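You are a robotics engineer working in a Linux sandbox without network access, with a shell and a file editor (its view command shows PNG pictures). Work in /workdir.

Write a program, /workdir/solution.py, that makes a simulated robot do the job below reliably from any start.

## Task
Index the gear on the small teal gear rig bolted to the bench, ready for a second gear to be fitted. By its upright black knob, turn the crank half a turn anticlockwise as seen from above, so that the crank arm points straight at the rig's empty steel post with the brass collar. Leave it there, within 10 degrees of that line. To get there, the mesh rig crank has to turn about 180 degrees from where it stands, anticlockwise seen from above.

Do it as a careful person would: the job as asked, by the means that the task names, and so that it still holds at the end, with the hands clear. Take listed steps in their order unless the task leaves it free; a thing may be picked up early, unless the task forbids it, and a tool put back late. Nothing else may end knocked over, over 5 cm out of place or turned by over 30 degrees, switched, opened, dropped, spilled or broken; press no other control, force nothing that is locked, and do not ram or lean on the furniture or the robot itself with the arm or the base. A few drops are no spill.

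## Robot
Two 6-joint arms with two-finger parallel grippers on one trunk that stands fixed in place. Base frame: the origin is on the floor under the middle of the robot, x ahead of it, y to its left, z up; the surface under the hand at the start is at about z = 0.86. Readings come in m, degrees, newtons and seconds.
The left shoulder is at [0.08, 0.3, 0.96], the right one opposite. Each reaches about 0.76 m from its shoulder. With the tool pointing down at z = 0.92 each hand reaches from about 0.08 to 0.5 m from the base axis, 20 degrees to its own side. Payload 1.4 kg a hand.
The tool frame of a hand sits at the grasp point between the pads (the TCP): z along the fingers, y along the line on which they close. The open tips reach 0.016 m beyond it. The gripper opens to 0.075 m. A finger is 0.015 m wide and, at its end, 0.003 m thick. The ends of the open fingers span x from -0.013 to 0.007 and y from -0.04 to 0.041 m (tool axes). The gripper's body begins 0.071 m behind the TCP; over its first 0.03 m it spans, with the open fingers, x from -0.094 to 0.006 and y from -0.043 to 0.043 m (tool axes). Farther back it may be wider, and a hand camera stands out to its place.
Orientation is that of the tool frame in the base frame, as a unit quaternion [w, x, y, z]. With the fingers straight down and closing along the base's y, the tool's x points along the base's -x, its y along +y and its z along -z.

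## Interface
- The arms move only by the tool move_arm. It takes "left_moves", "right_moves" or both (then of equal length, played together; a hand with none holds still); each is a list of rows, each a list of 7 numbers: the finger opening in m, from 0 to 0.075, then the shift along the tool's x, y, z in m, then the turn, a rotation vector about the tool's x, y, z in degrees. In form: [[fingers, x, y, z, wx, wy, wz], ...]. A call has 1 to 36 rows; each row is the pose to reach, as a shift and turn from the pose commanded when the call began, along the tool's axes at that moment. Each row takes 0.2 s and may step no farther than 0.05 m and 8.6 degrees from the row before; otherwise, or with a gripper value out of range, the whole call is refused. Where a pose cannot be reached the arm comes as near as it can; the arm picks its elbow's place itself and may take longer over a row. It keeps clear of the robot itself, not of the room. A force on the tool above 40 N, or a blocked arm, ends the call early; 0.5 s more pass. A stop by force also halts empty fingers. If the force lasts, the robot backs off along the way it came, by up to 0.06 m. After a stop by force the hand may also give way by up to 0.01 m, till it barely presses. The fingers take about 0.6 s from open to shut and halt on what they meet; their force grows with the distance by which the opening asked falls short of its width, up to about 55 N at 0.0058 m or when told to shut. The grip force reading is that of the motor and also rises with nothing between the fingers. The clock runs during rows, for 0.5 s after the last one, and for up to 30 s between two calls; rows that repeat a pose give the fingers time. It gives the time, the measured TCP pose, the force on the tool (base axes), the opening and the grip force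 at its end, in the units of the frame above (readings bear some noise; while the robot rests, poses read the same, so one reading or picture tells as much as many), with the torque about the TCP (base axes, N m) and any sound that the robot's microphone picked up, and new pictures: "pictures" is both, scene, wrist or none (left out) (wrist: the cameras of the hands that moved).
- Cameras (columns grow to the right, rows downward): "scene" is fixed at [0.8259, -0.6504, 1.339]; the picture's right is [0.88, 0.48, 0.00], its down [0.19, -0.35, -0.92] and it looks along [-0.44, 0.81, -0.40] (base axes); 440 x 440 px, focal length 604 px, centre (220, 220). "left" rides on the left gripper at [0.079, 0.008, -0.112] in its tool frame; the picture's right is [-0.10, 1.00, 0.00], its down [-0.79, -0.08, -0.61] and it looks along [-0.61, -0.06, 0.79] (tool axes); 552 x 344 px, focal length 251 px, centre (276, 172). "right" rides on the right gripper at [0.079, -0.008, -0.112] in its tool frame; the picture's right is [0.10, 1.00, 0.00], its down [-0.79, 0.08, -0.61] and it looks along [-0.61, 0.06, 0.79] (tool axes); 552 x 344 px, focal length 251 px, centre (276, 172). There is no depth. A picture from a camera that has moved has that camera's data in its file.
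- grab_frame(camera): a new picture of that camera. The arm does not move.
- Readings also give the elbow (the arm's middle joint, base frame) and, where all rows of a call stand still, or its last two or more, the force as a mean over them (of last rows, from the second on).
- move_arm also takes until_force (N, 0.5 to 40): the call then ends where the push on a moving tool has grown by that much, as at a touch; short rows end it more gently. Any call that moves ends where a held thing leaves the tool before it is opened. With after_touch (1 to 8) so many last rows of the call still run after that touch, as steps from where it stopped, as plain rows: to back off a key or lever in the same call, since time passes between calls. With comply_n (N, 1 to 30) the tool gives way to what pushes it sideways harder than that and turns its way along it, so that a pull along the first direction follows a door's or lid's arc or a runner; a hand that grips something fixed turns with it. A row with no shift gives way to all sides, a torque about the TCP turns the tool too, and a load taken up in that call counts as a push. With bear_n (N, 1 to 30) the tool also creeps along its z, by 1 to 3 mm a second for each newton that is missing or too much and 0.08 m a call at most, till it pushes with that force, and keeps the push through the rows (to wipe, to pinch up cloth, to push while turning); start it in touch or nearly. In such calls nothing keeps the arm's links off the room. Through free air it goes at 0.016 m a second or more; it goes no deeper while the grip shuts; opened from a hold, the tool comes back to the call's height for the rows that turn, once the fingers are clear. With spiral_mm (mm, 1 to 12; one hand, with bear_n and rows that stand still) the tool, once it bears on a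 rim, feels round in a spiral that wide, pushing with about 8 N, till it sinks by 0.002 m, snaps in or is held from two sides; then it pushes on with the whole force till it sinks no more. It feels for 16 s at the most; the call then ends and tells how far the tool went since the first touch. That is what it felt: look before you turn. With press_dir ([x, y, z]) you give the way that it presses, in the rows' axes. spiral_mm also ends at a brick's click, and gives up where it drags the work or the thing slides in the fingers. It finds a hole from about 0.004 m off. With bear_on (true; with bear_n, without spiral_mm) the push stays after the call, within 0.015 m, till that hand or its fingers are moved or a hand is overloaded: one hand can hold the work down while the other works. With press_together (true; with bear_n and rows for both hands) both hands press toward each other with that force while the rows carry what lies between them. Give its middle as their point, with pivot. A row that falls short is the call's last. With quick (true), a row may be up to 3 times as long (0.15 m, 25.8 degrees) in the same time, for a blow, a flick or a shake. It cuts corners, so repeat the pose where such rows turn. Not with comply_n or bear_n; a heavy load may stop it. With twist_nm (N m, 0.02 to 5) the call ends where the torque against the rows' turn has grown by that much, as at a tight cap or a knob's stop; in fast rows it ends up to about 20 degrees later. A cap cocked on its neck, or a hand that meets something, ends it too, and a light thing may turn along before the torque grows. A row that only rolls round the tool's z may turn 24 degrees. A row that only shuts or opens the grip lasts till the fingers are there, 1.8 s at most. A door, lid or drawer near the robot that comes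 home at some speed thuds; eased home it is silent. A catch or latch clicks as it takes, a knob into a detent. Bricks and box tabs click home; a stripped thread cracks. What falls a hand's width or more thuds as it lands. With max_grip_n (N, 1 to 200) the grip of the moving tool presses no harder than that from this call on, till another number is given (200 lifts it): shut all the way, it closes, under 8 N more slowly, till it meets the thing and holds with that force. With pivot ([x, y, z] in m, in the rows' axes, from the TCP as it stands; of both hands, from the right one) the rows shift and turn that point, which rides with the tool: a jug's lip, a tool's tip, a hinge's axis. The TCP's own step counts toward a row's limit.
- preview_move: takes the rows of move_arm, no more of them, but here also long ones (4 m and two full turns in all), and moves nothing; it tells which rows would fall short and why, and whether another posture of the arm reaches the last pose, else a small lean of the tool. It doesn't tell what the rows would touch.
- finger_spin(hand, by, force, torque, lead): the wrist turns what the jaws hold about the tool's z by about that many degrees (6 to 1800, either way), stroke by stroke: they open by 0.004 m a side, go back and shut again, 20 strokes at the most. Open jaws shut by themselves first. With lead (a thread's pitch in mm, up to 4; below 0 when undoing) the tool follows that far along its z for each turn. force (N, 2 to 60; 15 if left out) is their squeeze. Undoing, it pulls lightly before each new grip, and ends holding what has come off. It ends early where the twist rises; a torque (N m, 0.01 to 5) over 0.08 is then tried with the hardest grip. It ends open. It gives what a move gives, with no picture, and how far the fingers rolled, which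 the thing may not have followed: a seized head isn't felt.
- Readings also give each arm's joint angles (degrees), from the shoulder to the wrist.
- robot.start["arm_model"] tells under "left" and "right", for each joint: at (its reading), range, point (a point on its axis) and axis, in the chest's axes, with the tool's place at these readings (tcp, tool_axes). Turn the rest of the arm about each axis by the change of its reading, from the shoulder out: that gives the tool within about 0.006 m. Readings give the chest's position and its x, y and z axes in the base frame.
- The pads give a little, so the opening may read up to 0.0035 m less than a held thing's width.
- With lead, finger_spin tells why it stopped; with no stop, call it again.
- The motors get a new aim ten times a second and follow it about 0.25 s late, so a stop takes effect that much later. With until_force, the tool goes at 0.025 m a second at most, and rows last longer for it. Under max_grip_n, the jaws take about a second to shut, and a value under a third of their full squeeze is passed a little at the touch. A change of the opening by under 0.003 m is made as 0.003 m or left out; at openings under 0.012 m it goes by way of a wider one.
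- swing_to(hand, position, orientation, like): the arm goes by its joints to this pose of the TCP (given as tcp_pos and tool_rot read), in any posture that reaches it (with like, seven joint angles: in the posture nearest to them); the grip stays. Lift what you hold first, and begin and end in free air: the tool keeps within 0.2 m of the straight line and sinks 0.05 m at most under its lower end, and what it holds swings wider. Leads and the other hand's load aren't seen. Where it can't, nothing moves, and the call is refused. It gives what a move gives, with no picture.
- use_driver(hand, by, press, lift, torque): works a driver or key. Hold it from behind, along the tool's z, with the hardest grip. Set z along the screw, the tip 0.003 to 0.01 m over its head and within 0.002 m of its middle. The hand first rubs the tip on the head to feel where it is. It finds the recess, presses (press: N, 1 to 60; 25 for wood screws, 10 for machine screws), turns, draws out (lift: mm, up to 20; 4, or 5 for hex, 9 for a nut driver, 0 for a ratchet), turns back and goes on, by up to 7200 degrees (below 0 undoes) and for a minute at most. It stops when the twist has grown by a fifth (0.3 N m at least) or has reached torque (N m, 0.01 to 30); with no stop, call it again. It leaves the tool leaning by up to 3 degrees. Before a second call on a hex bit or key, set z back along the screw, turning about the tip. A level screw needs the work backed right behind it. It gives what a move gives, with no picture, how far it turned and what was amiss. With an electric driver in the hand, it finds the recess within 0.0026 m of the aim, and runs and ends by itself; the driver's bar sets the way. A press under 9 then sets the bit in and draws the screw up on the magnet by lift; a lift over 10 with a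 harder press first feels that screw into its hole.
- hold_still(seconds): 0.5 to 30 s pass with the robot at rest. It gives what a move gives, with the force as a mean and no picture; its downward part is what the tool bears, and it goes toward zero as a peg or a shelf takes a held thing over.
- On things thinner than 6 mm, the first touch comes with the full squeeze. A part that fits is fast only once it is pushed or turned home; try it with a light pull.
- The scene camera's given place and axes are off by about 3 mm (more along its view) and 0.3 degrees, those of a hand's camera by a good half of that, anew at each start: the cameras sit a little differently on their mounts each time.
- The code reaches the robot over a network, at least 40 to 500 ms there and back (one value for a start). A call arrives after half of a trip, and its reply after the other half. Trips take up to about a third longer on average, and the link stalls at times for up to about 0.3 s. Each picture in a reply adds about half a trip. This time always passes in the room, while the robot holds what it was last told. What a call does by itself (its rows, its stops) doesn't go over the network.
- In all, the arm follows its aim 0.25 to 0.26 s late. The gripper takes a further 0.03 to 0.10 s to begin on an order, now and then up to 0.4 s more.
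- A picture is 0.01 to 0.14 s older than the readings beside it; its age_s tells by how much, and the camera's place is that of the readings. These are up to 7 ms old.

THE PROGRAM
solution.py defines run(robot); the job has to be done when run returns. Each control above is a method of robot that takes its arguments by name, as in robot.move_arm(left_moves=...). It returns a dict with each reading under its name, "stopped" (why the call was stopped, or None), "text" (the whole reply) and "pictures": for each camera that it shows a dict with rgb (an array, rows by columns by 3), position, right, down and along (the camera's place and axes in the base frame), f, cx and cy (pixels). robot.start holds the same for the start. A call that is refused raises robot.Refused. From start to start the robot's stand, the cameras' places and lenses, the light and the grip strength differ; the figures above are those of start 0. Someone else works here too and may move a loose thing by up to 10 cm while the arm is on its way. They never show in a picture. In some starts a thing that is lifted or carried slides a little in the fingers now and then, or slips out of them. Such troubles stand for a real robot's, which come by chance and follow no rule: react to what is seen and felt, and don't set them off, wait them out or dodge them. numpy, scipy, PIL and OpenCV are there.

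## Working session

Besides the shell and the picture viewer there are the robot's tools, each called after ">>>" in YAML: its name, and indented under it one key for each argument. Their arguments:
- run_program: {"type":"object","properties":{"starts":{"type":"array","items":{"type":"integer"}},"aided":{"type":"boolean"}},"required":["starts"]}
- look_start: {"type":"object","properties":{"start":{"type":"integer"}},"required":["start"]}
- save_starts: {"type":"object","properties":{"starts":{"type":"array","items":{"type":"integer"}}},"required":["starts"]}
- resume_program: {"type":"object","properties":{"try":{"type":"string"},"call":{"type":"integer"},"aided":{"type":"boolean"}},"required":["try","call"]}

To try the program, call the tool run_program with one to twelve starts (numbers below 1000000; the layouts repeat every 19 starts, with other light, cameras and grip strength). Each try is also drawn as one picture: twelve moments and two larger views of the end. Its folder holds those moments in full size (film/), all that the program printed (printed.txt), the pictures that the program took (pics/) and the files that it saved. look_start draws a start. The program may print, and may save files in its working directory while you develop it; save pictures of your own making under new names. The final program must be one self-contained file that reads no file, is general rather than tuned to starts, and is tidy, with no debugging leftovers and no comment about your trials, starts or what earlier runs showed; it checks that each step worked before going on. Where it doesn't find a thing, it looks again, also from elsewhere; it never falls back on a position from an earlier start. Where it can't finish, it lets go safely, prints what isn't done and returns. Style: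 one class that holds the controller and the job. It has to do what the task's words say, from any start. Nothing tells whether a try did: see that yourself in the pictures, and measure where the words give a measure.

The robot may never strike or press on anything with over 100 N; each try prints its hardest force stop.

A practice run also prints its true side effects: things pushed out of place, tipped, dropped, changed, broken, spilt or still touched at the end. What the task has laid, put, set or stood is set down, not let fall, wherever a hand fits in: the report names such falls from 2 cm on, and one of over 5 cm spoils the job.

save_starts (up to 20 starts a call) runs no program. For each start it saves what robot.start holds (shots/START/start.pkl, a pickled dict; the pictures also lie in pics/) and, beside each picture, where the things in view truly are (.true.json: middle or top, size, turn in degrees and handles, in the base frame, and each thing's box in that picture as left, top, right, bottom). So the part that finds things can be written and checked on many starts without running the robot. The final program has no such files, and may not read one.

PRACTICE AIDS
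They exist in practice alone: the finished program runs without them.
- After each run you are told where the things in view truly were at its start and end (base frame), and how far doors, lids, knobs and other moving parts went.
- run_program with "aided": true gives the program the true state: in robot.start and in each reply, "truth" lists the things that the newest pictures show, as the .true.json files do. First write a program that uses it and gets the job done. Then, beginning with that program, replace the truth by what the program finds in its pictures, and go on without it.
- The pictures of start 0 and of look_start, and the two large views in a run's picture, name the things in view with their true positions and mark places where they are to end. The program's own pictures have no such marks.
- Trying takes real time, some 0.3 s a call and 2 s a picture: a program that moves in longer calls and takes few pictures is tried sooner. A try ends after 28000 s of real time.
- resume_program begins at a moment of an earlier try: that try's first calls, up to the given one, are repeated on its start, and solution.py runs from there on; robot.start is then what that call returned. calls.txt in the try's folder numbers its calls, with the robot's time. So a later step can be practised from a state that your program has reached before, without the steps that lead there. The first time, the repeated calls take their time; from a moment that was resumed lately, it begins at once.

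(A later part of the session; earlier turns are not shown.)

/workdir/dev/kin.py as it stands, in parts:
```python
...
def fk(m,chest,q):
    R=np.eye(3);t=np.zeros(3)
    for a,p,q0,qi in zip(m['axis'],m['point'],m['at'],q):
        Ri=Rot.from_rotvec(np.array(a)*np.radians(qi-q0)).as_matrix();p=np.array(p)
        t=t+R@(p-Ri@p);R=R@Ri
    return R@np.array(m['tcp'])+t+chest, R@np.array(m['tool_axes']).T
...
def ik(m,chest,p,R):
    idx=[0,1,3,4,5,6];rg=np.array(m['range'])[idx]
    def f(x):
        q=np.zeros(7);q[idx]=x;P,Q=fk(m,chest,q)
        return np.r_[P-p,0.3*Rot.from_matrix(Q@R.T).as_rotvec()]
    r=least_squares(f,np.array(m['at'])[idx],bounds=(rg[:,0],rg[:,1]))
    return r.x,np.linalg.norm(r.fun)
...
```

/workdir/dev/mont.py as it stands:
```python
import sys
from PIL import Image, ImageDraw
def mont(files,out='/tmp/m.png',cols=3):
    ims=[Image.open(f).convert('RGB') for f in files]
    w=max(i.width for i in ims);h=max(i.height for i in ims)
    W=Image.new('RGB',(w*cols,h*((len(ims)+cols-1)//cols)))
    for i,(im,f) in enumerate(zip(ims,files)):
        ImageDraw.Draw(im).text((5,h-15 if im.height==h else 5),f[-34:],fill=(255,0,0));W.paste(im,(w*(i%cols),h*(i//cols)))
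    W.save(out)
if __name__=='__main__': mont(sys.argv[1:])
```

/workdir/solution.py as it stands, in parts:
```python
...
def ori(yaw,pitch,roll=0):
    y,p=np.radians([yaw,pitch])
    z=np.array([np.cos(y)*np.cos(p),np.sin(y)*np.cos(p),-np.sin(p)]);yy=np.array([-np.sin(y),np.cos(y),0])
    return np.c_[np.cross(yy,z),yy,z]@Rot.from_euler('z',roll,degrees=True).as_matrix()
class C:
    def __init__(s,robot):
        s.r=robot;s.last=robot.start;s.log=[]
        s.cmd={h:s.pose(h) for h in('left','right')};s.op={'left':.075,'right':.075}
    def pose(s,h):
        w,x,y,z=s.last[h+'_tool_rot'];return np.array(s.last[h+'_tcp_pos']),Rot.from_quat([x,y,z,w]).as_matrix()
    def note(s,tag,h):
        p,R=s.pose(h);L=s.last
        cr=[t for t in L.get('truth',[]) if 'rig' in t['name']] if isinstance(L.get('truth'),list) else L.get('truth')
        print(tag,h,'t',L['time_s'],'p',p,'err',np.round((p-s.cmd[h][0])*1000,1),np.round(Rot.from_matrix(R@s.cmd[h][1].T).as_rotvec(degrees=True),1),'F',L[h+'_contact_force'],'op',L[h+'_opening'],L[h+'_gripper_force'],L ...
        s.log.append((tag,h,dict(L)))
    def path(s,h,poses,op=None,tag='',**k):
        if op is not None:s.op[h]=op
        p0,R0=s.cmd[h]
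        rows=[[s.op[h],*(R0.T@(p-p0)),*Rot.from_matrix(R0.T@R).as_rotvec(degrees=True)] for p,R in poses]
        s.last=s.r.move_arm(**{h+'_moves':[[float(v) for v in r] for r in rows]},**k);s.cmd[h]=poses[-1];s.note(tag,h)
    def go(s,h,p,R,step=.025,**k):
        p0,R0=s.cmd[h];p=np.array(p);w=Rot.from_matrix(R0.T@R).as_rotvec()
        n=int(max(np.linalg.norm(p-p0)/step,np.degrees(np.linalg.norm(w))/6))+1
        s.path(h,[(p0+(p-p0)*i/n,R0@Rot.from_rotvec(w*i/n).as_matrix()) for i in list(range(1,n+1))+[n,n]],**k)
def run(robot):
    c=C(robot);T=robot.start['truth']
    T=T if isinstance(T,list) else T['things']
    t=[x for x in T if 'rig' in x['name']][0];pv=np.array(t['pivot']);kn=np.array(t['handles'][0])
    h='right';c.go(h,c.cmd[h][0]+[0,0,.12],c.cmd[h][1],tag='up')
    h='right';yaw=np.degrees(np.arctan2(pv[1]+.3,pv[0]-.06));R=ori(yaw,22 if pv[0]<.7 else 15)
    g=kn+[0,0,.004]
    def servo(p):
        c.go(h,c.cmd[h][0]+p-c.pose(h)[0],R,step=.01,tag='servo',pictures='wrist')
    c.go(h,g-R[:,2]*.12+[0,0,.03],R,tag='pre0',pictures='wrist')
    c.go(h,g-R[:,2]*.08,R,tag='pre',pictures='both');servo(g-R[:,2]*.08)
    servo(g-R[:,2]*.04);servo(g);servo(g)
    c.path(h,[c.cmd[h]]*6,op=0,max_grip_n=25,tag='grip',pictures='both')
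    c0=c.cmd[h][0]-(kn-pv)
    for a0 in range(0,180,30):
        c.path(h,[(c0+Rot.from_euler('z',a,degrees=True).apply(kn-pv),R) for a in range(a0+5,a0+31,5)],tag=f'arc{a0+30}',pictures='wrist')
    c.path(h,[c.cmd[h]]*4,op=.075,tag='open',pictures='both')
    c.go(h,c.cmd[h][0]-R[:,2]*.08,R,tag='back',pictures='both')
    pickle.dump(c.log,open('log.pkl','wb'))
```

```bash
cd /workdir; P=runs/003_start0/pics; ls $P | grep right.png | tr '\n' ' '; python3 dev/mont.py $P/{002,004,005,007,009,010,011,013,015}_right.png
cat > dev/stiff.py <<'E'
import sys;sys.path.insert(0,'dev')
from kin import *
import re
np.set_printoptions(precision=2,suppress=True,linewidth=200)
for s in (0,1):
    d=pickle.load(open(f'shots/{s}/start.pkl','rb'));m=d['arm_model']['right'];ch=np.array(d['chest position'])
    L=pickle.load(open(f'runs/003_start{s}/log.pkl','rb'));lines=open(f'runs/003_start{s}/printed.txt').read().splitlines()
    for (t,h,r),ln in zip(L,lines):
        e=re.search(r'err \[(.*?)\] \[(.*?)\]',ln);ep=np.array(e[1].split(),float)/1000;er=np.array(e[2].split(),float)
        q=np.array(r['right_joint angles']);P,R=fk(m,ch,q);J=[]
        for i in (0,1,3,4,5,6):
            q2=q.copy();q2[i]+=.01;P2,R2=fk(m,ch,q2);J.append(np.r_[P2-P,Rot.from_matrix(R2@R.T).as_rotvec()]/np.radians(.01))
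        J=np.array(J).T
        qc,_=ik(m,ch,P-ep,Rot.from_rotvec(-er,degrees=True).as_matrix()@R)
        dq=q[[0,1,3,4,5,6]]-qc
        tau=J.T@np.r_[r['right_contact_force'],r['right_torque']]
        print(t,'fkerr',(P-r['right_tcp_pos'])*1000,'dq',dq,'tau',tau,'T',r['right_torque'])
E
python3 dev/stiff.py
```

```text
000_right.png 002_right.png 004_right.png 005_right.png 006_right.png 007_right.png 009_right.png 010_right.png 011_right.png 012_right.png 013_right.png 015_right.png 016_right.png 017_right.png 019_right.png 020_right.png up fkerr [-0.23 -0.02  0.27] dq [-0.   -0.26  0.62 -0.27  0.   -0.  ] tau [-0.08  0.6   1.09  0.65  0.07 -0.03] T [-0.02, -0.02, 0.02]
pre0 fkerr [-0.11 -0.03  0.91] dq [-0.05 -0.26 -0.68  0.78 -0.18  0.31] tau [ 0.13 -0.54 -0.13  0.03 -0.04  0.05] T [0.03, 0.06, 0.0]
pre fkerr [-0.01 -0.48 -0.12] dq [ 0.11 -0.66  0.32  0.95  0.12  0.25] tau [ 0.51  0.34  1.38  0.83 -0.09  0.08] T [0.01, 0.05, -0.06]
servo fkerr [-0.2  -0.64  0.25] dq [ 0.11 -0.6   0.3   0.71  0.16  0.17] tau [ 0.18  0.19  1.39  0.84 -0.    0.05] T [0.03, 0.03, -0.04]
servo fkerr [-0.26 -0.39  0.26] dq [ 0.22 -0.62  0.12  0.12  0.34  0.28] tau [ 0.36  0.55  1.62  0.94 -0.03  0.04] T [0.04, -0.06, -0.04]
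servo fkerr [-0.25 -0.06  0.36] dq [ 0.13 -0.57  0.11  0.07  0.26  0.25] tau [0.05 0.59 1.81 1.13 0.08 0.03] T [0.05, -0.06, -0.07]
servo fkerr [-0.35  0.04  0.36] dq [ 0.1  -0.45 -0.09  0.16  0.42  0.31] tau [0.03 0.42 1.73 1.12 0.08 0.04] T [0.05, -0.03, -0.06]
grip fkerr [ 0.1  -0.44  0.22] dq [ 0.14 -0.55  0.13 -0.07 -0.35 -0.63] tau [ 0.21 -0.39  0.22  0.24  0.09 -0.15] T [-0.2, -0.06, -0.07]
arc30 fkerr [-0.39 -0.1   0.31] dq [-0.07  1.45 -1.53 -2.81 -0.97 -1.3 ] tau [ 0.16 -0.5  -3.01 -1.83 -0.07 -0.29] T [-0.26, -0.19, 0.07]
arc60 fkerr [-0.04 -0.69 -0.09] dq [ 0.65  1.13 -1.02 -2.91 -0.73 -2.19] tau [ 1.28 -0.2  -3.53 -2.1  -0.38 -0.34] T [-0.3, -0.35, 0.14]
arc90 fkerr [-0.22 -0.29  0.35] dq [ 1.46  1.29 -1.   -3.11 -1.63 -2.6 ] tau [ 1.93 -0.43 -2.19 -1.36 -0.41 -0.43] T [-0.34, -0.55, 0.1]
arc120 fkerr [-0.2   0.09  0.99] dq [ 2.59  1.21 -0.9  -2.88 -3.28 -2.95] tau [ 4.1  -1.   -2.41 -1.47 -0.81 -0.54] T [-0.57, -0.69, 0.04]
arc150 fkerr [-0.45 -0.26  0.2 ] dq [ 3.65 -0.44  0.91 -1.75 -4.93 -3.2 ] tau [ 5.36 -0.61  0.7   0.16 -1.3  -0.47] T [-0.53, -0.83, 0.12]
arc180 fkerr [-0.29  0.11  0.74] dq [ 4.11 -2.4   1.52  3.25 -7.02 -2.92] tau [ 5.77 -2.54  1.2   1.12 -1.34 -0.38] T [-0.96, -0.4, -0.1]
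open fkerr [-0.31 -0.13  0.22] dq [ 2.35 -1.43  0.79  2.57 -5.36 -0.04] tau [ 3.3  -0.62  1.41  1.03 -1.02  0.07] T [-0.22, 0.03, 0.11]
back fkerr [-0.17 -0.44  0.03] dq [-0.03  0.67 -0.49  0.65 -0.9   0.27] tau [ 0.07 -0.06 -1.13 -0.62 -0.05  0.02] T [0.04, 0.07, 0.07]
up fkerr [ 0.13  0.01 -0.05] dq [ 0.31 -0.5   1.19 -1.29  0.1   0.21] tau [-0.13  0.44  0.96  0.56  0.08 -0.06] T [0.0, -0.13, 0.04]
pre0 fkerr [ 0.09 -0.32 -0.29] dq [-0.24 -0.53  0.53  0.23 -0.39  0.14] tau [ 0.9  -0.18  0.59  0.38 -0.29  0.11] T [0.05, 0.08, 0.07]
pre fkerr [-0.09  0.72  0.61] dq [ 0.09 -0.76  0.78  0.12  0.13  0.23] tau [-0.9  -0.43  0.94  0.61  0.25 -0.03] T [0.0, 0.11, 0.01]
servo fkerr [ 0.08 -0.01 -0.07] dq [ 0.1  -0.67  0.51 -0.19  0.13  0.3 ] tau [-0.61  0.15  1.42  0.79  0.18 -0.05] T [0.02, -0.01, 0.03]
servo fkerr [ 0.22 -0.24  0.13] dq [ 0.09 -0.84  0.84 -1.02  0.13  0.27] tau [0.09 0.1  1.26 0.75 0.04 0.05] T [0.08, -0.05, -0.03]
servo fkerr [ 0.1  -0.53 -0.16] dq [ 0.13 -0.74  0.39 -0.5   0.01  0.11] tau [ 0.2  -0.34  0.83  0.81  0.03  0.04] T [0.07, -0.05, -0.02]
servo fkerr [0.42 0.02 0.16] dq [ 0.22 -0.63  0.25 -0.46  0.18  0.16] tau [ 0.23 -0.8  -0.7  -0.4  -0.07  0.08] T [0.05, 0.03, -0.01]
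grip fkerr [-0.32  0.67 -0.3 ] dq [ 0.45 -0.34 -0.06 -0.82 -1.19 -0.4 ] tau [ 1.29  0.14  0.86  0.69 -0.33  0.01] T [0.01, -0.08, 0.1]
arc30 fkerr [-0.26  0.61 -0.59] dq [ 0.18  1.01 -0.59 -3.93 -1.51 -0.23] tau [-0.12 -0.42 -2.9  -1.8  -0.2  -0.08] T [-0.07, 0.04, 0.2]
arc60 fkerr [0.02 0.21 0.04] dq [ 0.43  1.59 -1.13 -4.64 -2.19 -0.14] tau [ 0.28 -0.   -2.69 -1.61 -0.3  -0.1 ] T [0.07, -0.25, 0.29]
arc90 fkerr [ 0.46 -0.22  0.53] dq [ 1.2   1.08 -0.82 -3.88 -2.36 -0.03] tau [ 1.9   1.54 -1.07 -0.67 -0.57  0.03] T [0.05, -0.16, 0.19]
arc120 fkerr [ 0.27  0.06 -0.25] dq [ 2.26  1.09 -0.82 -3.78 -3.59 -0.18] tau [ 3.6   0.95 -1.3  -0.75 -0.83 -0.01] T [-0.09, -0.21, 0.12]
arc150 fkerr [-0.33  0.79  0.34] dq [ 3.18 -0.62  0.69 -1.61 -5.32 -0.26] tau [ 4.32  0.1   1.17  0.49 -1.16 -0.01] T [-0.1, -0.38, 0.09]
arc180 fkerr [ 0.23 -0.05 -0.25] dq [ 4.08 -2.01  0.92  2.38 -6.62 -0.18] tau [ 5.71 -2.24  0.06  0.37 -1.2  -0.  ] T [-0.56, -0.17, -0.31]
open fkerr [-0.08  0.42  0.45] dq [ 2.42 -1.32  0.14  1.53 -5.05  0.36] tau [ 3.32 -1.76 -0.73 -0.17 -0.93  0.2 ] T [-0.09, 0.16, 0.11]
back fkerr [ 0.69 -0.42 -0.21] dq [ 0.13  1.08 -0.29  0.45 -0.42  0.49] tau [ 0.1   0.61 -0.78 -0.37 -0.04  0.06] T [0.07, 0.08, 0.07]
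```

View /tmp/m.png

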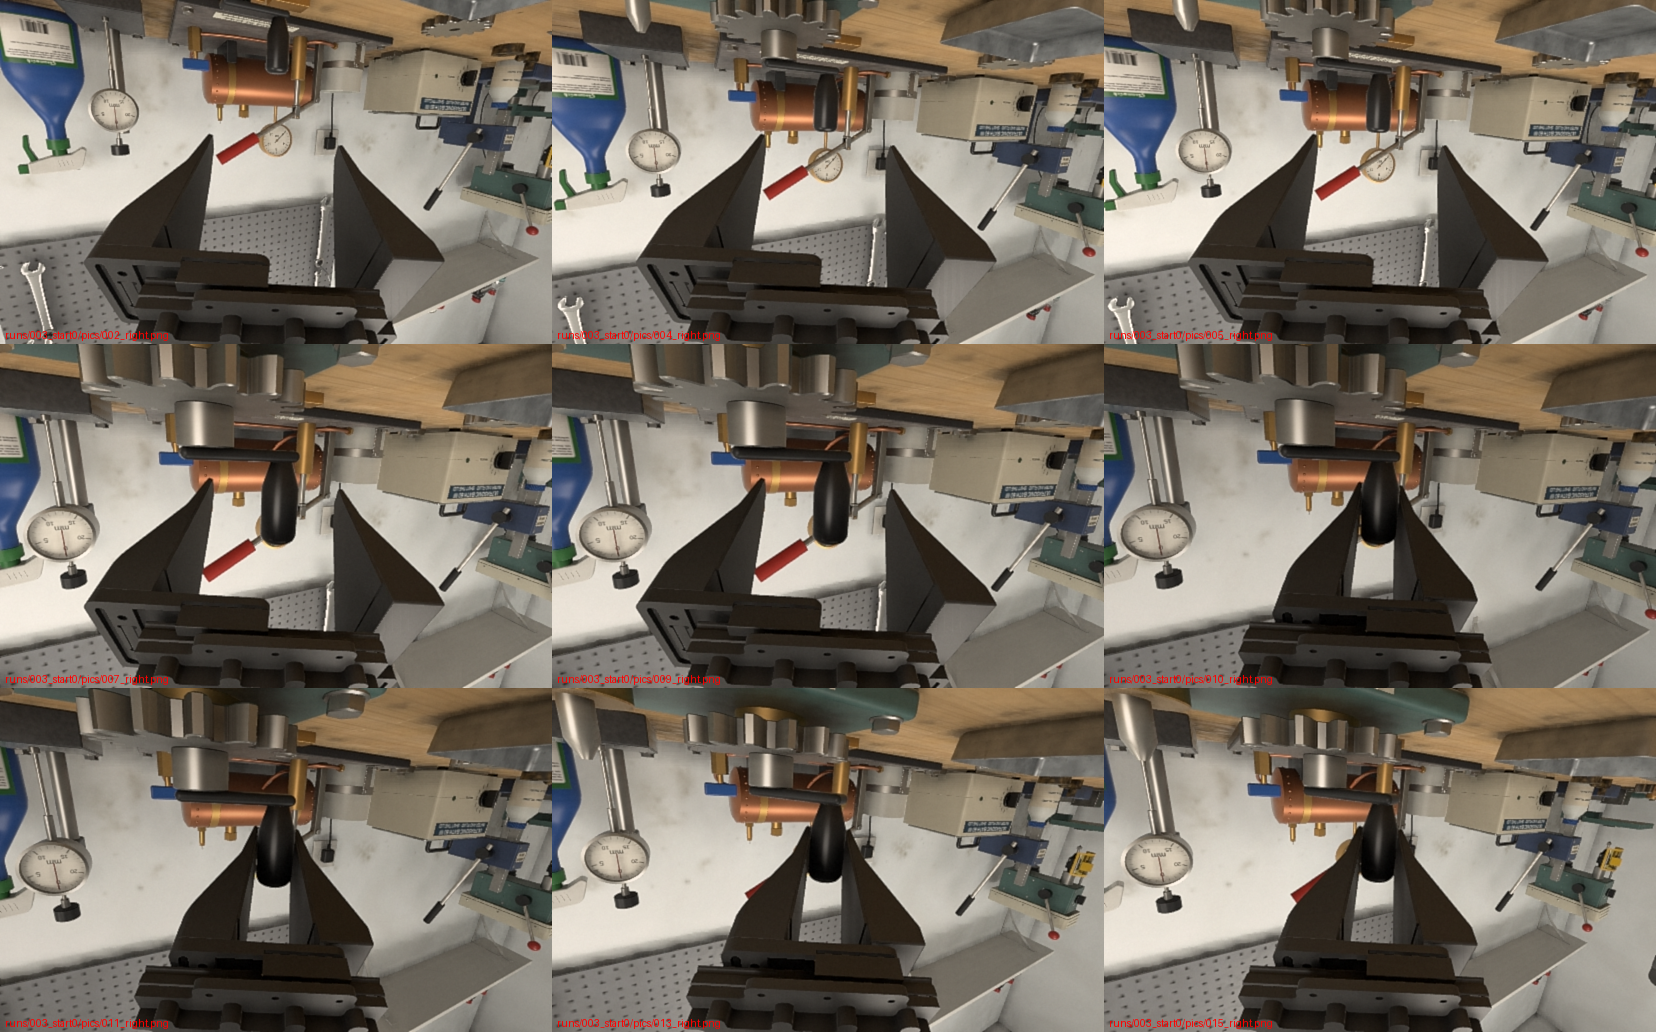

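```bash
cd /workdir; python3 - <<'E'
s=open('solution.py').read()
a=s.index("def run(robot):")
s=s[:a]+'''
K=np.array([80,80,80,10,10,10.])
def jac(m,q):
    R=np.eye(3);t=np.zeros(3);ax=[];pt=[]
    for a,p,q0,qi in zip(m['axis'],m['point'],m['at'],q):
        a=np.array(a);p=np.array(p)
        if a.any(): ax.append(R@a);pt.append(R@p+t)
        Ri=Rot.from_rotvec(a*np.radians(qi-q0)).as_matrix()
        t=t+R@(p-Ri@p);R=R@Ri
    e=R@np.array(m['tcp'])+t
    return np.array([np.r_[np.cross(a,e-p),a] for a,p in zip(ax,pt)]).T
def run(robot):
    np.set_printoptions(suppress=True,precision=4)
    c=C(robot);T=robot.start['truth']
    t=[x for x in T if 'rig' in x['name']][0];pv=np.array(t['pivot']);kn=np.array(t['handles'][0])
    h='right';c.go(h,c.cmd[h][0]+[0,0,.12],c.cmd[h][1],tag='up')
    yaw=np.degrees(np.arctan2(pv[1]+.3,pv[0]-.06));R=ori(yaw,22 if pv[0]<.7 else 15)
    g=kn+[0,0,.002]+R[:,2]*.004
    def servo(p):
        c.go(h,c.cmd[h][0]+p-c.pose(h)[0],R,step=.01,tag='servo')
    c.go(h,g-R[:,2]*.12+[0,0,.03],R,tag='pre0');servo(g-R[:,2]*.04);servo(g);servo(g)
    GR={0:12,1:25}[int(pv[0]>.7)]
    c.path(h,[c.cmd[h]]*6,op=0,max_grip_n=GR,tag='grip',pictures='wrist')
    p0=c.pose(h)[0];ctr=p0-[0,.04,0];dz=c.cmd[h][0][2]-p0[2]
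    m=robot.start['arm_model'][h];F=0;th=0
    def pos(a): return ctr+.04*np.array([-np.sin(a),np.cos(a),0])
    def tan(a): return np.array([-np.cos(a),-np.sin(a),0])
    for i in range(40):
        J=jac(m,c.last[h+'_joint angles']);Cm=J@np.diag(1/K)@J.T
        a=min(th+np.radians(12),np.pi);d=Cm[:,:3]@(F*tan(a))
        c.go(h,pos(a)+d[:3]+[0,0,dz*.5],Rot.from_rotvec(d[3:]).as_matrix()@R,step=.006,tag='arc',pictures='wrist' if i%2 else 'none')
        p=c.pose(h)[0]-ctr;th=(np.arctan2(-p[0],p[1])+np.pi/2)%(2*np.pi)-np.pi/2
        f=np.array(c.last.get(h+'_mean force',c.last[h+'_contact_force']));F=float(np.clip(-f@tan(th),0,30))
        print('   est',round(np.degrees(th),1),'r',round(np.hypot(*p[:2])*1000,1),'F',round(F,1),'Fr',round(f@(pos(th)-ctr)/.04,1),c.last[h+'_torque'])
        if th>np.radians(178):break
    c.go(h,c.pose(h)[0],R,tag='relax',pictures='wrist')
    c.path(h,[c.cmd[h]]*4,op=.075,tag='open',pictures='both')
    c.go(h,c.cmd[h][0]-R[:,2]*.08,R,tag='back',pictures='both')
    pickle.dump(c.log,open('log.pkl','wb'))
'''
open('solution.py','w').write(s)
E
```

```text
(no output)
```

>>> run_program:
  starts: [0,1]
  aided: true

```text
start 0: the program ran to its end; ended at 95 s after 49 calls; force stops 0; side effects: none; picture: runs/004_start0/film.png
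truly, at the start (base frame, m): mesh rig crank middle [0.66, -0.041, 0.9], turned to 0.0 degrees (shut 0.0, open 360.0); ink pad middle [0.46, -0.45, 0.868], turned -90.0 degrees; 15 mm spanner middle [0.57, 0.355, 0.864], turned -88.0 degrees; sponge middle [0.605, -0.25, 0.876]; steel parts tray middle [0.6, 0.17, 0.871], turned -90.0 degrees; bench scale tare button middle [0.594, -0.515, 0.879], slid to -0.0 (shut 0.0, open 0.002); new change gear middle [0.7, 0.3, 0.866], turned -90.0 degrees; steel tender panel middle [0.6, 0.54, 0.861], turned -90.0 degrees; bench scale middle [0.68, -0.46, 0.869], turned -90.0 degrees; oily eccentric middle [0.73, 0.52, 0.868], turned -40.0 degrees; job card middle [0.63, -0.63, 0.861], turned -87.0 degrees; thin slide block middle [0.76, 0.05, 0.865], turned -86.0 degrees; sanding block middle [0.605, 0.695, 0.875], turned -2.0 degrees
truly, at the end (base frame, m): mesh rig crank middle [0.653, -0.045, 0.9], turned to 67.0 degrees (shut 0.0, open 360.0); 15 mm spanner middle [0.57, 0.355, 0.864], turned -88.0 degrees; sponge middle [0.605, -0.25, 0.876]; thick slide block middle [0.76, -0.012, 0.867], turned -95.0 degrees; steel parts tray middle [0.6, 0.17, 0.871], turned -90.0 degrees; thin slide block middle [0.76, 0.05, 0.865], turned -86.0 degrees; new change gear middle [0.7, 0.3, 0.866], turned -90.0 degrees; steel tender panel middle [0.6, 0.54, 0.861], turned -90.0 degrees; gauge lifting knob middle [0.866, -0.165, 1.041], slid to -0.0 (shut 0.0, open 0.024); test pump lever middle [0.865, 0.047, 1.052], turned to -0.0 degrees (shut 0.0, open 40.0); let-off valve middle [0.912, -0.045, 0.93], turned to 0.0 degrees (shut 0.0, open 90.0); pump ram middle [0.865, 0.13, 0.973], slid to 0.0 (shut 0.0, open 0.032);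 weighing dish middle [0.83, -0.31, 0.878], turned -90.0 degrees; oily eccentric middle [0.73, 0.52, 0.868], turned -40.0 degrees; sanding block middle [0.605, 0.695, 0.875], turned -2.0 degrees
truly, parts that move: mesh rig crank turns from 0 (shut) to 360 (open) degrees: 0 at the start, 0 to 67.4 on the way, 67 at the end; bench scale tare button slides from 0 (shut) to 2 (open) mm: -0 at the start, -0 to -0 on the way, -0 at the end; test pump lever turns from 0 (shut) to 40 (open) degrees: -0 at the start, -0 to -0 on the way, -0 at the end; pump ram slides from 0 (shut) to 32 (open) mm: 0 at the start, 0 to 0 on the way, 0 at the end; let-off valve turns from 0 (shut) to 90 (open) degrees: 0 at the start, 0 to 0 on the way, 0 at the end; gauge needle turns from 0 (shut) to 350 (open) degrees: -0 at the start, -0 to -0 on the way, -0 at the end; gauge lifting knob slides from 0 (shut) to 24 (open) mm: -0 at the start, -0 to -0 on the way, -0 at the end
64.5, [[0.624, -0.031, 0.946]])]
   est 78.8 r 42.6 F 6.4 Fr 5.6 [-0.17, -0.32, 0.03]
arc right t 73.9 p [ 0.6207 -0.0366  0.9403] err [-15.3  53.    9.8] [ 3.3 -0.9  9.3] F [-3.0, 6.7, 1.2] op 0.0213 11.8 None [] [(64.8, [[0.624, -0.031, 0.946]])]
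   est 78.2 r 43.0 F 7.2 Fr 3.2 [-0.18, -0.3, 0.08]
arc right t 75.4 p [ 0.6208 -0.037   0.9402] err [-16.7  57.5  11.3] [ 3.8 -0.9 10.1] F [-2.3, 7.6, 2.9] op 0.0213 11.8 None [] [(64.9, [[0.624, -0.031, 0.946]])]
   est 78.7 r 42.8 F 7.2 Fr 3.1 [-0.15, -0.19, 0.08]
arc right t 76.7 p [ 0.6208 -0.0371  0.9402] err [-17.   58.4  11.3] [ 3.8 -0.9 10.2] F [-1.7, 7.5, 2.2] op 0.0213 12.2 None [] [(65.0, [[0.624, -0.031, 0.946]])]
   est 78.8 r 42.8 F 7.4 Fr 3.7 [-0.16, -0.21, 0.08]
arc right t 78.2 p [ 0.6208 -0.0373  0.9401] err [-17.4  59.5  11.4] [ 3.9 -0.9 10.4] F [-5.5, 5.6, 0.6] op 0.0213 11.8 None [] [(65.4, [[0.624, -0.032, 0.946]])]
   est 79.1 r 42.8 F 4.2 Fr 7.1 [-0.14, -0.29, 0.17]
arc right t 80.2 p [ 0.6202 -0.036   0.9407] err [-11.4  39.2   6.5] [ 2.  -0.7  6.9] F [1.7, 5.9, 1.0] op 0.0213 12.1 None [] [(65.6, [[0.624, -0.032, 0.946]])]
   est 77.6 r 43.6 F 7.6 Fr -1.0 [-0.19, -0.13, 0.07]
arc right t 82.2 p [ 0.6207 -0.0377  0.9402] err [-17.4  58.7  12.4] [ 4.1 -1.1 10.4] F [-5.8, 5.7, 0.9] op 0.021 11.3 None [] [(65.9, [[0.623, -0.032, 0.946]])]
   est 79.6 r 42.8 F 4.2 Fr 7.4 [-0.13, -0.3, 0.18]
arc right t 84.2 p [ 0.6203 -0.0367  0.9408] err [-11.4  38.7   6.4] [ 2.1 -0.8  6.9] F [0.6, 6.4, 1.2] op 0.021 11.9 None [] [(66.4, [[0.623, -0.032, 0.946]])]
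   est 78.4 r 43.4 F 7.5 Fr -0.9 [-0.15, -0.24, 0.1]
arc right t 86.3 p [ 0.6206 -0.0385  0.9399] err [-17.7  58.   11.4] [ 3.8 -0.7 10.3] F [-8.0, 4.9, 1.0] op 0.021 11.4 None [] [(67.2, [[0.623, -0.033, 0.946]])]
   est 80.7 r 42.8 F 2.8 Fr 9.3 [-0.12, -0.28, 0.15]
arc right t 88.6 p [ 0.6193 -0.0364  0.941 ] err [-9.5 30.   4. ] [ 1.  -0.3  5.3] F [-0.9, 3.9, 0.2] op 0.021 11.4 None [] [(67.4, [[0.623, -0.033, 0.946]])]
   est 78.3 r 44.4 F 3.8 Fr 1.8 [-0.22, -0.25, 0.04]
relax right t 90.3 p [ 0.6181 -0.0329  0.9412] err [-1.2  3.5  0.2] [-0.5 -0.4  1.5] F [1.4, 0.2, -0.7] op 0.021 11.3 None [] [(67.0, [[0.623, -0.033, 0.946]])]
open right t 92.4 p [ 0.6183 -0.0347  0.9404] err [-1.   1.7 -0.6] [-0.1 -0.1  0.8] F [0.7, 0.6, 0.3] op 0.0745 0.1 None [] [(67.0, [[0.623, -0.033, 0.946]])]
back right t 94.6 p [ 0.553  -0.0652  0.9655] err [ 2.1 -0.1 -5.5] [-0.6  0.7  0.6] F [3.3, 1.8, -0.2] op 0.0745 0.2 None [] [(67.0, [[0.623, -0.033, 0.946]])]

start 1: the program ran to its end; ended at 135 s after 49 calls; force stops 0; side effects: none; picture: runs/004_start1/film.png
truly, at the start (base frame, m): mesh rig crank middle [0.71, 0.009, 0.9], turned to 0.0 degrees (shut 0.0, open 360.0); ink pad middle [0.51, -0.4, 0.868], turned -90.0 degrees; 15 mm spanner middle [0.62, 0.405, 0.864], turned -88.0 degrees; steel parts tray middle [0.65, 0.22, 0.871], turned -90.0 degrees; sponge middle [0.655, -0.2, 0.876]; bench scale tare button middle [0.644, -0.465, 0.879], slid to -0.0 (shut 0.0, open 0.002); bench scale middle [0.73, -0.41, 0.869], turned -90.0 degrees; new change gear middle [0.75, 0.35, 0.866], turned -90.0 degrees; steel tender panel middle [0.65, 0.59, 0.861], turned -90.0 degrees; job card middle [0.68, -0.58, 0.861], turned -87.0 degrees
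truly, at the end (base frame, m): mesh rig crank middle [0.704, 0.006, 0.9], turned to 53.2 degrees (shut 0.0, open 360.0); sponge middle [0.655, -0.2, 0.876]; thick slide block middle [0.81, 0.038, 0.867], turned -95.0 degrees; thin slide block middle [0.81, 0.1, 0.865], turned -86.0 degrees; 15 mm spanner middle [0.62, 0.405, 0.864], turned -88.0 degrees; steel parts tray middle [0.65, 0.22, 0.871], turned -90.0 degrees; gauge lifting knob middle [0.916, -0.115, 1.041], slid to -0.0 (shut 0.0, open 0.024); test pump lever middle [0.915, 0.097, 1.052], turned to -0.0 degrees (shut 0.0, open 40.0); let-off valve middle [0.962, 0.005, 0.93], turned to 0.0 degrees (shut 0.0, open 90.0); new change gear middle [0.75, 0.35, 0.866], turned -90.0 degrees; pump ram middle [0.915, 0.18, 0.973], slid to 0.0 (shut 0.0, open 0.032); steel tender panel middle [0.65, 0.59, 0.861], turned -90.0 degrees
truly, parts that move: mesh rig crank turns from 0 (shut) to 360 (open) degrees: 0 at the start, -0.4 to 54.3 on the way, 53.2 at the end; bench scale tare button slides from 0 (shut) to 2 (open) mm: -0 at the start, -0 to -0 on the way, -0 at the end; test pump lever turns from 0 (shut) to 40 (open) degrees: -0 at the start, -0 to -0 on the way, -0 at the end; pump ram slides from 0 (shut) to 32 (open) mm: 0 at the start, 0 to 0 on the way, 0 at the end; let-off valve turns from 0 (shut) to 90 (open) degrees: 0 at the start, 0 to 0 on the way, 0 at the end; gauge needle turns from 0 (shut) to 350 (open) degrees: -0 at the start, -0 to -0 on the way, -0 at the end; gauge lifting knob slides from 0 (shut) to 24 (open) mm: -0 at the start, -0 to -0 on the way, -0 at the end
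0, -0.4] op 0.0199 26.1 None [] [(48.6, [[0.68, 0.028, 0.946]])]
   est 65.2 r 35.6 F 0.0 Fr 9.4 [0.2, -0.49, 0.28]
arc right t 104.3 p [0.6765 0.031  0.9503] err [ 3.3 10.7  6.3] [ 1.4 -2.4  1.4] F [8.3, 5.4, -1.1] op 0.0199 26.5 None [] [(50.1, [[0.679, 0.027, 0.946]])]
   est 61.4 r 40.7 F 7.1 Fr -3.8 [0.01, -0.18, 0.11]
arc right t 107.2 p [0.6774 0.027  0.9486] err [-12.4  47.6  20.4] [ 4.5 -3.8  8. ] F [-3.9, 3.6, -1.7] op 0.0199 27.0 None [] [(50.8, [[0.679, 0.027, 0.946]])]
   est 66.0 r 38.1 F 1.4 Fr 5.0 [0.23, -0.55, 0.22]
arc right t 109.8 p [0.6765 0.0297 0.9502] err [-0.1 19.2  9.1] [ 1.9 -2.5  2.9] F [7.4, 6.4, -1.3] op 0.0199 27.0 None [] [(51.1, [[0.679, 0.027, 0.946]])]
   est 63.0 r 40.1 F 9.0 Fr -4.4 [-0.02, -0.07, 0.13]
arc right t 112.9 p [0.6779 0.0258 0.9483] err [-16.6  60.7  23.9] [ 5.1 -3.6 10.2] F [-4.0, 5.1, -0.3] op 0.0199 26.8 None [] [(51.2, [[0.679, 0.027, 0.946]])]
   est 67.4 r 37.2 F 2.7 Fr 5.6 [0.18, -0.46, 0.25]
arc right t 115.5 p [0.6759 0.0279 0.9497] err [-3.9 27.3 11.2] [ 2.6 -2.8  4.5] F [3.9, 6.2, -0.1] op 0.0199 26.4 None [] [(52.6, [[0.678, 0.026, 0.946]])]
   est 65.7 r 39.8 F 10.9 Fr -5.2 [0.06, -0.06, 0.15]
arc right t 118.8 p [0.6783 0.0234 0.9484] err [-22.1  75.   27.1] [ 5.7 -3.1 12.7] F [-6.6, 5.2, -0.1] op 0.0199 26.7 None [] [(52.6, [[0.678, 0.026, 0.946]])]
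   est 70.7 r 35.9 F 3.2 Fr 8.2 [0.04, -0.4, 0.22]
arc right t 121.7 p [0.6754 0.0266 0.9499] err [-5.7 32.4 12. ] [ 2.6 -2.5  5.3] F [7.7, 8.5, -0.9] op 0.0199 27.1 None [] [(54.2, [[0.678, 0.025, 0.946]])]
   est 67.7 r 39.8 F 10.9 Fr -4.7 [-0.03, -0.01, 0.12]
arc right t 125.0 p [0.6777 0.0225 0.9483] err [-23.2  76.6  26.2] [ 5.6 -2.9 12.9] F [-9.7, 4.3, 0.8] op 0.0199 27.0 None [] [(54.0, [[0.678, 0.025, 0.946]])]
   est 72.3 r 36.2 F 0.0 Fr 11.7 [0.1, -0.42, 0.27]
arc right t 129.0 p [0.6744 0.0284 0.9506] err [ 2.  12.9  6.6] [ 1.2 -2.2  1.7] F [3.4, 2.5, -1.6] op 0.0199 25.9 None [] [(54.3, [[0.678, 0.025, 0.946]])]
   est 65.9 r 41.4 F 3.3 Fr -1.2 [-0.01, -0.17, 0.12]
relax right t 130.6 p [0.6745 0.0312 0.9501] err [ 0.1  2.8 -0.5] [ 0.1 -0.7  0.8] F [-6.4, -4.0, -1.5] op 0.0199 26.8 None [] [(53.2, [[0.678, 0.026, 0.946]])]
open right t 132.7 p [0.6748 0.0299 0.9506] err [0.4 1.5 0. ] [-0.1 -0.   0.3] F [-2.4, -1.0, 0.1] op 0.0746 0.0 None [] [(53.2, [[0.678, 0.026, 0.946]])]
back right t 134.9 p [ 0.6068 -0.0046  0.9601] err [  2.5  -0.4 -11.2] [-0.9  0.9  0.2] F [5.1, 2.2, -1.4] op 0.0746 0.0 None [] [(53.2, [[0.678, 0.026, 0.946]])]
```

```bash
cd /workdir; python3 - <<'E'
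s=open('solution.py').read()
s=s.replace("class C:","LOG=open('dbg.txt','w',buffering=1)\ndef print(*a): LOG.write(' '.join(map(str,a))+'\\n')\nclass C:")
a=s.index("    GR={0:12")
s=s[:a]+'''    GR=7 if pv[0]<.7 or pv[1]>-.02 else 14
    c.path(h,[c.cmd[h]]*6,op=0,max_grip_n=GR,tag='grip',pictures='wrist')
    p0=c.pose(h)[0];ctr=p0-[0,.04,0];dz=c.cmd[h][0][2]-p0[2]
    m=robot.start['arm_model'][h];F=3;th=0
    def pos(a): return ctr+.04*np.array([-np.sin(a),np.cos(a),0])
    def tan(a): return np.array([-np.cos(a),-np.sin(a),0])
    for i in range(40):
        J=jac(m,c.last[h+'_joint angles']);Cm=J@np.diag(1/K)@J.T
        a=min(th+np.radians(10),np.pi);d=Cm[:,:3]@(F*tan(a))
        p=c.pose(h)[0]+pos(a)-pos(th);p[2]=p0[2]
        c.go(h,p+d[:3]+[0,0,dz*.3],Rot.from_rotvec(d[3:]).as_matrix()@R,step=.008,tag='arc',pictures='wrist' if i%3==2 else 'none')
        p=c.pose(h)[0]-ctr;t2=(np.arctan2(-p[0],p[1])+np.pi/2)%(2*np.pi)-np.pi/2
        f=np.array(c.last.get(h+'_mean force',c.last[h+'_contact_force']))
        tr=[x for x in c.last['truth'] if 'rig' in x['name']][0]
        print('EST',round(np.degrees(t2),1),'true',tr['now'],'r',round(np.hypot(*p[:2])*1000,1),'Fc',round(F,1),'Ft',round(-f@tan(np.radians(tr['now'])),1),'Fr',round(f@(pos(np.radians(tr['now']))-ctr)/.04,1),'off',np.round(R.T@(np.array(tr['handles'][0])-c.pose(h)[0])*1000),c.last[h+'_opening'],c.last[h+'_gripper_force'])
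        F=float(np.clip(F+np.clip(.2*(np.degrees(a-t2)-2),-2,2),0,20));th=t2
        if th>np.radians(178) or c.last[h+'_opening']<.01:break
    c.go(h,c.pose(h)[0],R,tag='relax',pictures='wrist')
    c.path(h,[c.cmd[h]]*4,op=.075,tag='open',pictures='wrist')
    c.go(h,c.cmd[h][0]-R[:,2]*.08,R,tag='back',pictures='wrist')
    pickle.dump(c.log,open('log.pkl','wb'))
'''
open('solution.py','w').write(s)
E
```

```text
(no output)
```

>>> run_program:
  starts: [0,1,2]
  aided: true

```text
start 0: the program ran to its end; ended at 57 s after 29 calls; force stops 0; side effects: none; picture: runs/005_start0/film.png
truly, at the start (base frame, m): mesh rig crank middle [0.66, -0.041, 0.9], turned to 0.0 degrees (shut 0.0, open 360.0); ink pad middle [0.46, -0.45, 0.868], turned -90.0 degrees; 15 mm spanner middle [0.57, 0.355, 0.864], turned -88.0 degrees; sponge middle [0.605, -0.25, 0.876]; steel parts tray middle [0.6, 0.17, 0.871], turned -90.0 degrees; bench scale tare button middle [0.594, -0.515, 0.879], slid to -0.0 (shut 0.0, open 0.002); new change gear middle [0.7, 0.3, 0.866], turned -90.0 degrees; steel tender panel middle [0.6, 0.54, 0.861], turned -90.0 degrees; bench scale middle [0.68, -0.46, 0.869], turned -90.0 degrees; oily eccentric middle [0.73, 0.52, 0.868], turned -40.0 degrees; job card middle [0.63, -0.63, 0.861], turned -87.0 degrees; thin slide block middle [0.76, 0.05, 0.865], turned -86.0 degrees; sanding block middle [0.605, 0.695, 0.875], turned -2.0 degrees
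truly, at the end (base frame, m): mesh rig crank middle [0.662, -0.055, 0.9], turned to 198.8 degrees (shut 0.0, open 360.0); sponge middle [0.605, -0.25, 0.876]; 15 mm spanner middle [0.57, 0.355, 0.864], turned -88.0 degrees; thick slide block middle [0.76, -0.012, 0.867], turned -95.0 degrees; steel parts tray middle [0.6, 0.17, 0.871], turned -90.0 degrees; thin slide block middle [0.76, 0.05, 0.865], turned -86.0 degrees; gauge lifting knob middle [0.866, -0.165, 1.041], slid to -0.0 (shut 0.0, open 0.024); new change gear middle [0.7, 0.3, 0.866], turned -90.0 degrees; weighing dish middle [0.83, -0.31, 0.878], turned -90.0 degrees; steel tender panel middle [0.6, 0.54, 0.861], turned -90.0 degrees; let-off valve middle [0.912, -0.045, 0.93], turned to 0.0 degrees (shut 0.0, open 90.0); test pump lever middle [0.865, 0.047, 1.052], turned to -0.0 degrees (shut 0.0, open 40.0); pump ram middle [0.865, 0.13, 0.973], slid to 0.0 (shut 0.0, open 0.032); oily eccentric middle [0.73, 0.52, 0.868], turned -40.0 degrees; degreaser spray middle [1.01, -0.28, 0.995], turned 80.0 degrees; sanding block middle [0.605, 0.695, 0.875], turned -2.0 degrees
truly, parts that move: mesh rig crank turns from 0 (shut) to 360 (open) degrees: 0 at the start, 0 to 199.5 on the way, 198.8 at the end; bench scale tare button slides from 0 (shut) to 2 (open) mm: -0 at the start, -0 to -0 on the way, -0 at the end; test pump lever turns from 0 (shut) to 40 (open) degrees: -0 at the start, -0 to -0 on the way, -0 at the end; pump ram slides from 0 (shut) to 32 (open) mm: 0 at the start, 0 to 0 on the way, 0 at the end; let-off valve turns from 0 (shut) to 90 (open) degrees: 0 at the start, 0 to 0 on the way, 0 at the end; gauge needle turns from 0 (shut) to 350 (open) degrees: -0 at the start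, -0 to -0 on the way, -0 at the end; gauge lifting knob slides from 0 (shut) to 24 (open) mm: -0 at the start, -0 to -0 on the way, -0 at the end; degreaser spray trigger turns from 0 (shut) to 20 (open) degrees: -0 at the start, -0 to -0 on the way, -0 at the end

start 1: the program ran to its end; ended at 85 s after 49 calls; force stops 0; side effects: none; picture: runs/005_start1/film.png
truly, at the start (base frame, m): mesh rig crank middle [0.71, 0.009, 0.9], turned to 0.0 degrees (shut 0.0, open 360.0); ink pad middle [0.51, -0.4, 0.868], turned -90.0 degrees; 15 mm spanner middle [0.62, 0.405, 0.864], turned -88.0 degrees; steel parts tray middle [0.65, 0.22, 0.871], turned -90.0 degrees; sponge middle [0.655, -0.2, 0.876]; bench scale tare button middle [0.644, -0.465, 0.879], slid to -0.0 (shut 0.0, open 0.002); bench scale middle [0.73, -0.41, 0.869], turned -90.0 degrees; new change gear middle [0.75, 0.35, 0.866], turned -90.0 degrees; steel tender panel middle [0.65, 0.59, 0.861], turned -90.0 degrees; job card middle [0.68, -0.58, 0.861], turned -87.0 degrees
truly, at the end (base frame, m): mesh rig crank middle [0.705, 0.007, 0.9], turned to 41.5 degrees (shut 0.0, open 360.0); thick slide block middle [0.81, 0.038, 0.867], turned -95.0 degrees; sponge middle [0.655, -0.2, 0.876]; thin slide block middle [0.81, 0.1, 0.865], turned -86.0 degrees; steel parts tray middle [0.65, 0.22, 0.871], turned -90.0 degrees; 15 mm spanner middle [0.62, 0.405, 0.864], turned -88.0 degrees; gauge lifting knob middle [0.916, -0.115, 1.041], slid to -0.0 (shut 0.0, open 0.024); test pump lever middle [0.915, 0.097, 1.052], turned to -0.0 degrees (shut 0.0, open 40.0); let-off valve middle [0.962, 0.005, 0.93], turned to 0.0 degrees (shut 0.0, open 90.0); new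 change gear middle [0.75, 0.35, 0.866], turned -90.0 degrees; steel tender panel middle [0.65, 0.59, 0.861], turned -90.0 degrees; boiler filler plug middle [1.05, 0.12, 1.014], turned -90.0 degrees
truly, parts that move: mesh rig crank turns from 0 (shut) to 360 (open) degrees: 0 at the start, -0.2 to 42.8 on the way, 41.5 at the end; bench scale tare button slides from 0 (shut) to 2 (open) mm: -0 at the start, -0 to -0 on the way, -0 at the end; test pump lever turns from 0 (shut) to 40 (open) degrees: -0 at the start, -0 to -0 on the way, -0 at the end; pump ram slides from 0 (shut) to 32 (open) mm: 0 at the start, 0 to 0 on the way, 0 at the end; let-off valve turns from 0 (shut) to 90 (open) degrees: 0 at the start, 0 to 0 on the way, 0 at the end; gauge needle turns from 0 (shut) to 350 (open) degrees: -0 at the start, -0 to -0 on the way, -0 at the end; gauge lifting knob slides from 0 (shut) to 24 (open) mm: -0 at the start, -0 to -0 on the way, -0 at the end

start 2: the program ran to its end; ended at 75 s after 49 calls; force stops 0; side effects: none; picture: runs/005_start2/film.png
truly, at the start (base frame, m): mesh rig crank middle [0.71, -0.041, 0.9], turned to 0.0 degrees (shut 0.0, open 360.0); ink pad middle [0.51, -0.45, 0.868], turned -90.0 degrees; 15 mm spanner middle [0.62, 0.355, 0.864], turned -88.0 degrees; sponge middle [0.655, -0.25, 0.876]; steel parts tray middle [0.65, 0.17, 0.871], turned -90.0 degrees; bench scale tare button middle [0.644, -0.515, 0.879], slid to -0.0 (shut 0.0, open 0.002); steel tender panel middle [0.65, 0.54, 0.861], turned -90.0 degrees; new change gear middle [0.75, 0.3, 0.866], turned -90.0 degrees; bench scale middle [0.73, -0.46, 0.869], turned -90.0 degrees; job card middle [0.68, -0.63, 0.861],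 turned -87.0 degrees; oily eccentric middle [0.78, 0.52, 0.868], turned -40.0 degrees
truly, at the end (base frame, m): mesh rig crank middle [0.705, -0.043, 0.9], turned to 46.8 degrees (shut 0.0, open 360.0); sponge middle [0.655, -0.25, 0.876]; thick slide block middle [0.81, -0.012, 0.867], turned -95.0 degrees; 15 mm spanner middle [0.62, 0.355, 0.864], turned -88.0 degrees; thin slide block middle [0.81, 0.05, 0.865], turned -86.0 degrees; steel parts tray middle [0.65, 0.17, 0.871], turned -90.0 degrees; gauge lifting knob middle [0.916, -0.165, 1.041], slid to -0.0 (shut 0.0, open 0.024); test pump lever middle [0.915, 0.047, 1.052], turned to -0.0 degrees (shut 0.0, open 40.0); let-off valve middle [0.962, -0.045, 0.93], turned to 0.0 degrees (shut 0.0, open 90.0); steel tender panel middle [0.65, 0.54, 0.861], turned -90.0 degrees; new change gear middle [0.75, 0.3, 0.866], turned -90.0 degrees; pump ram middle [0.915, 0.13, 0.973], slid to 0.0 (shut 0.0, open 0.032); weighing dish middle [0.88, -0.31, 0.878], turned -90.0 degrees; oily eccentric middle [0.78, 0.52, 0.868], turned -40.0 degrees
truly, parts that move: mesh rig crank turns from 0 (shut) to 360 (open) degrees: 0 at the start, 0 to 55 on the way, 46.8 at the end; bench scale tare button slides from 0 (shut) to 2 (open) mm: -0 at the start, -0 to -0 on the way, -0 at the end; test pump lever turns from 0 (shut) to 40 (open) degrees: -0 at the start, -0 to -0 on the way, -0 at the end; pump ram slides from 0 (shut) to 32 (open) mm: 0 at the start, 0 to 0 on the way, 0 at the end; gauge needle turns from 0 (shut) to 350 (open) degrees: -0 at the start, -0 to -0 on the way, -0 at the end; gauge lifting knob slides from 0 (shut) to 24 (open) mm: -0 at the start, -0 to -0 on the way, -0 at the end; let-off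 valve turns from 0 (shut) to 90 (open) degrees: 0 at the start, 0 to 0 on the way, 0 at the end
```

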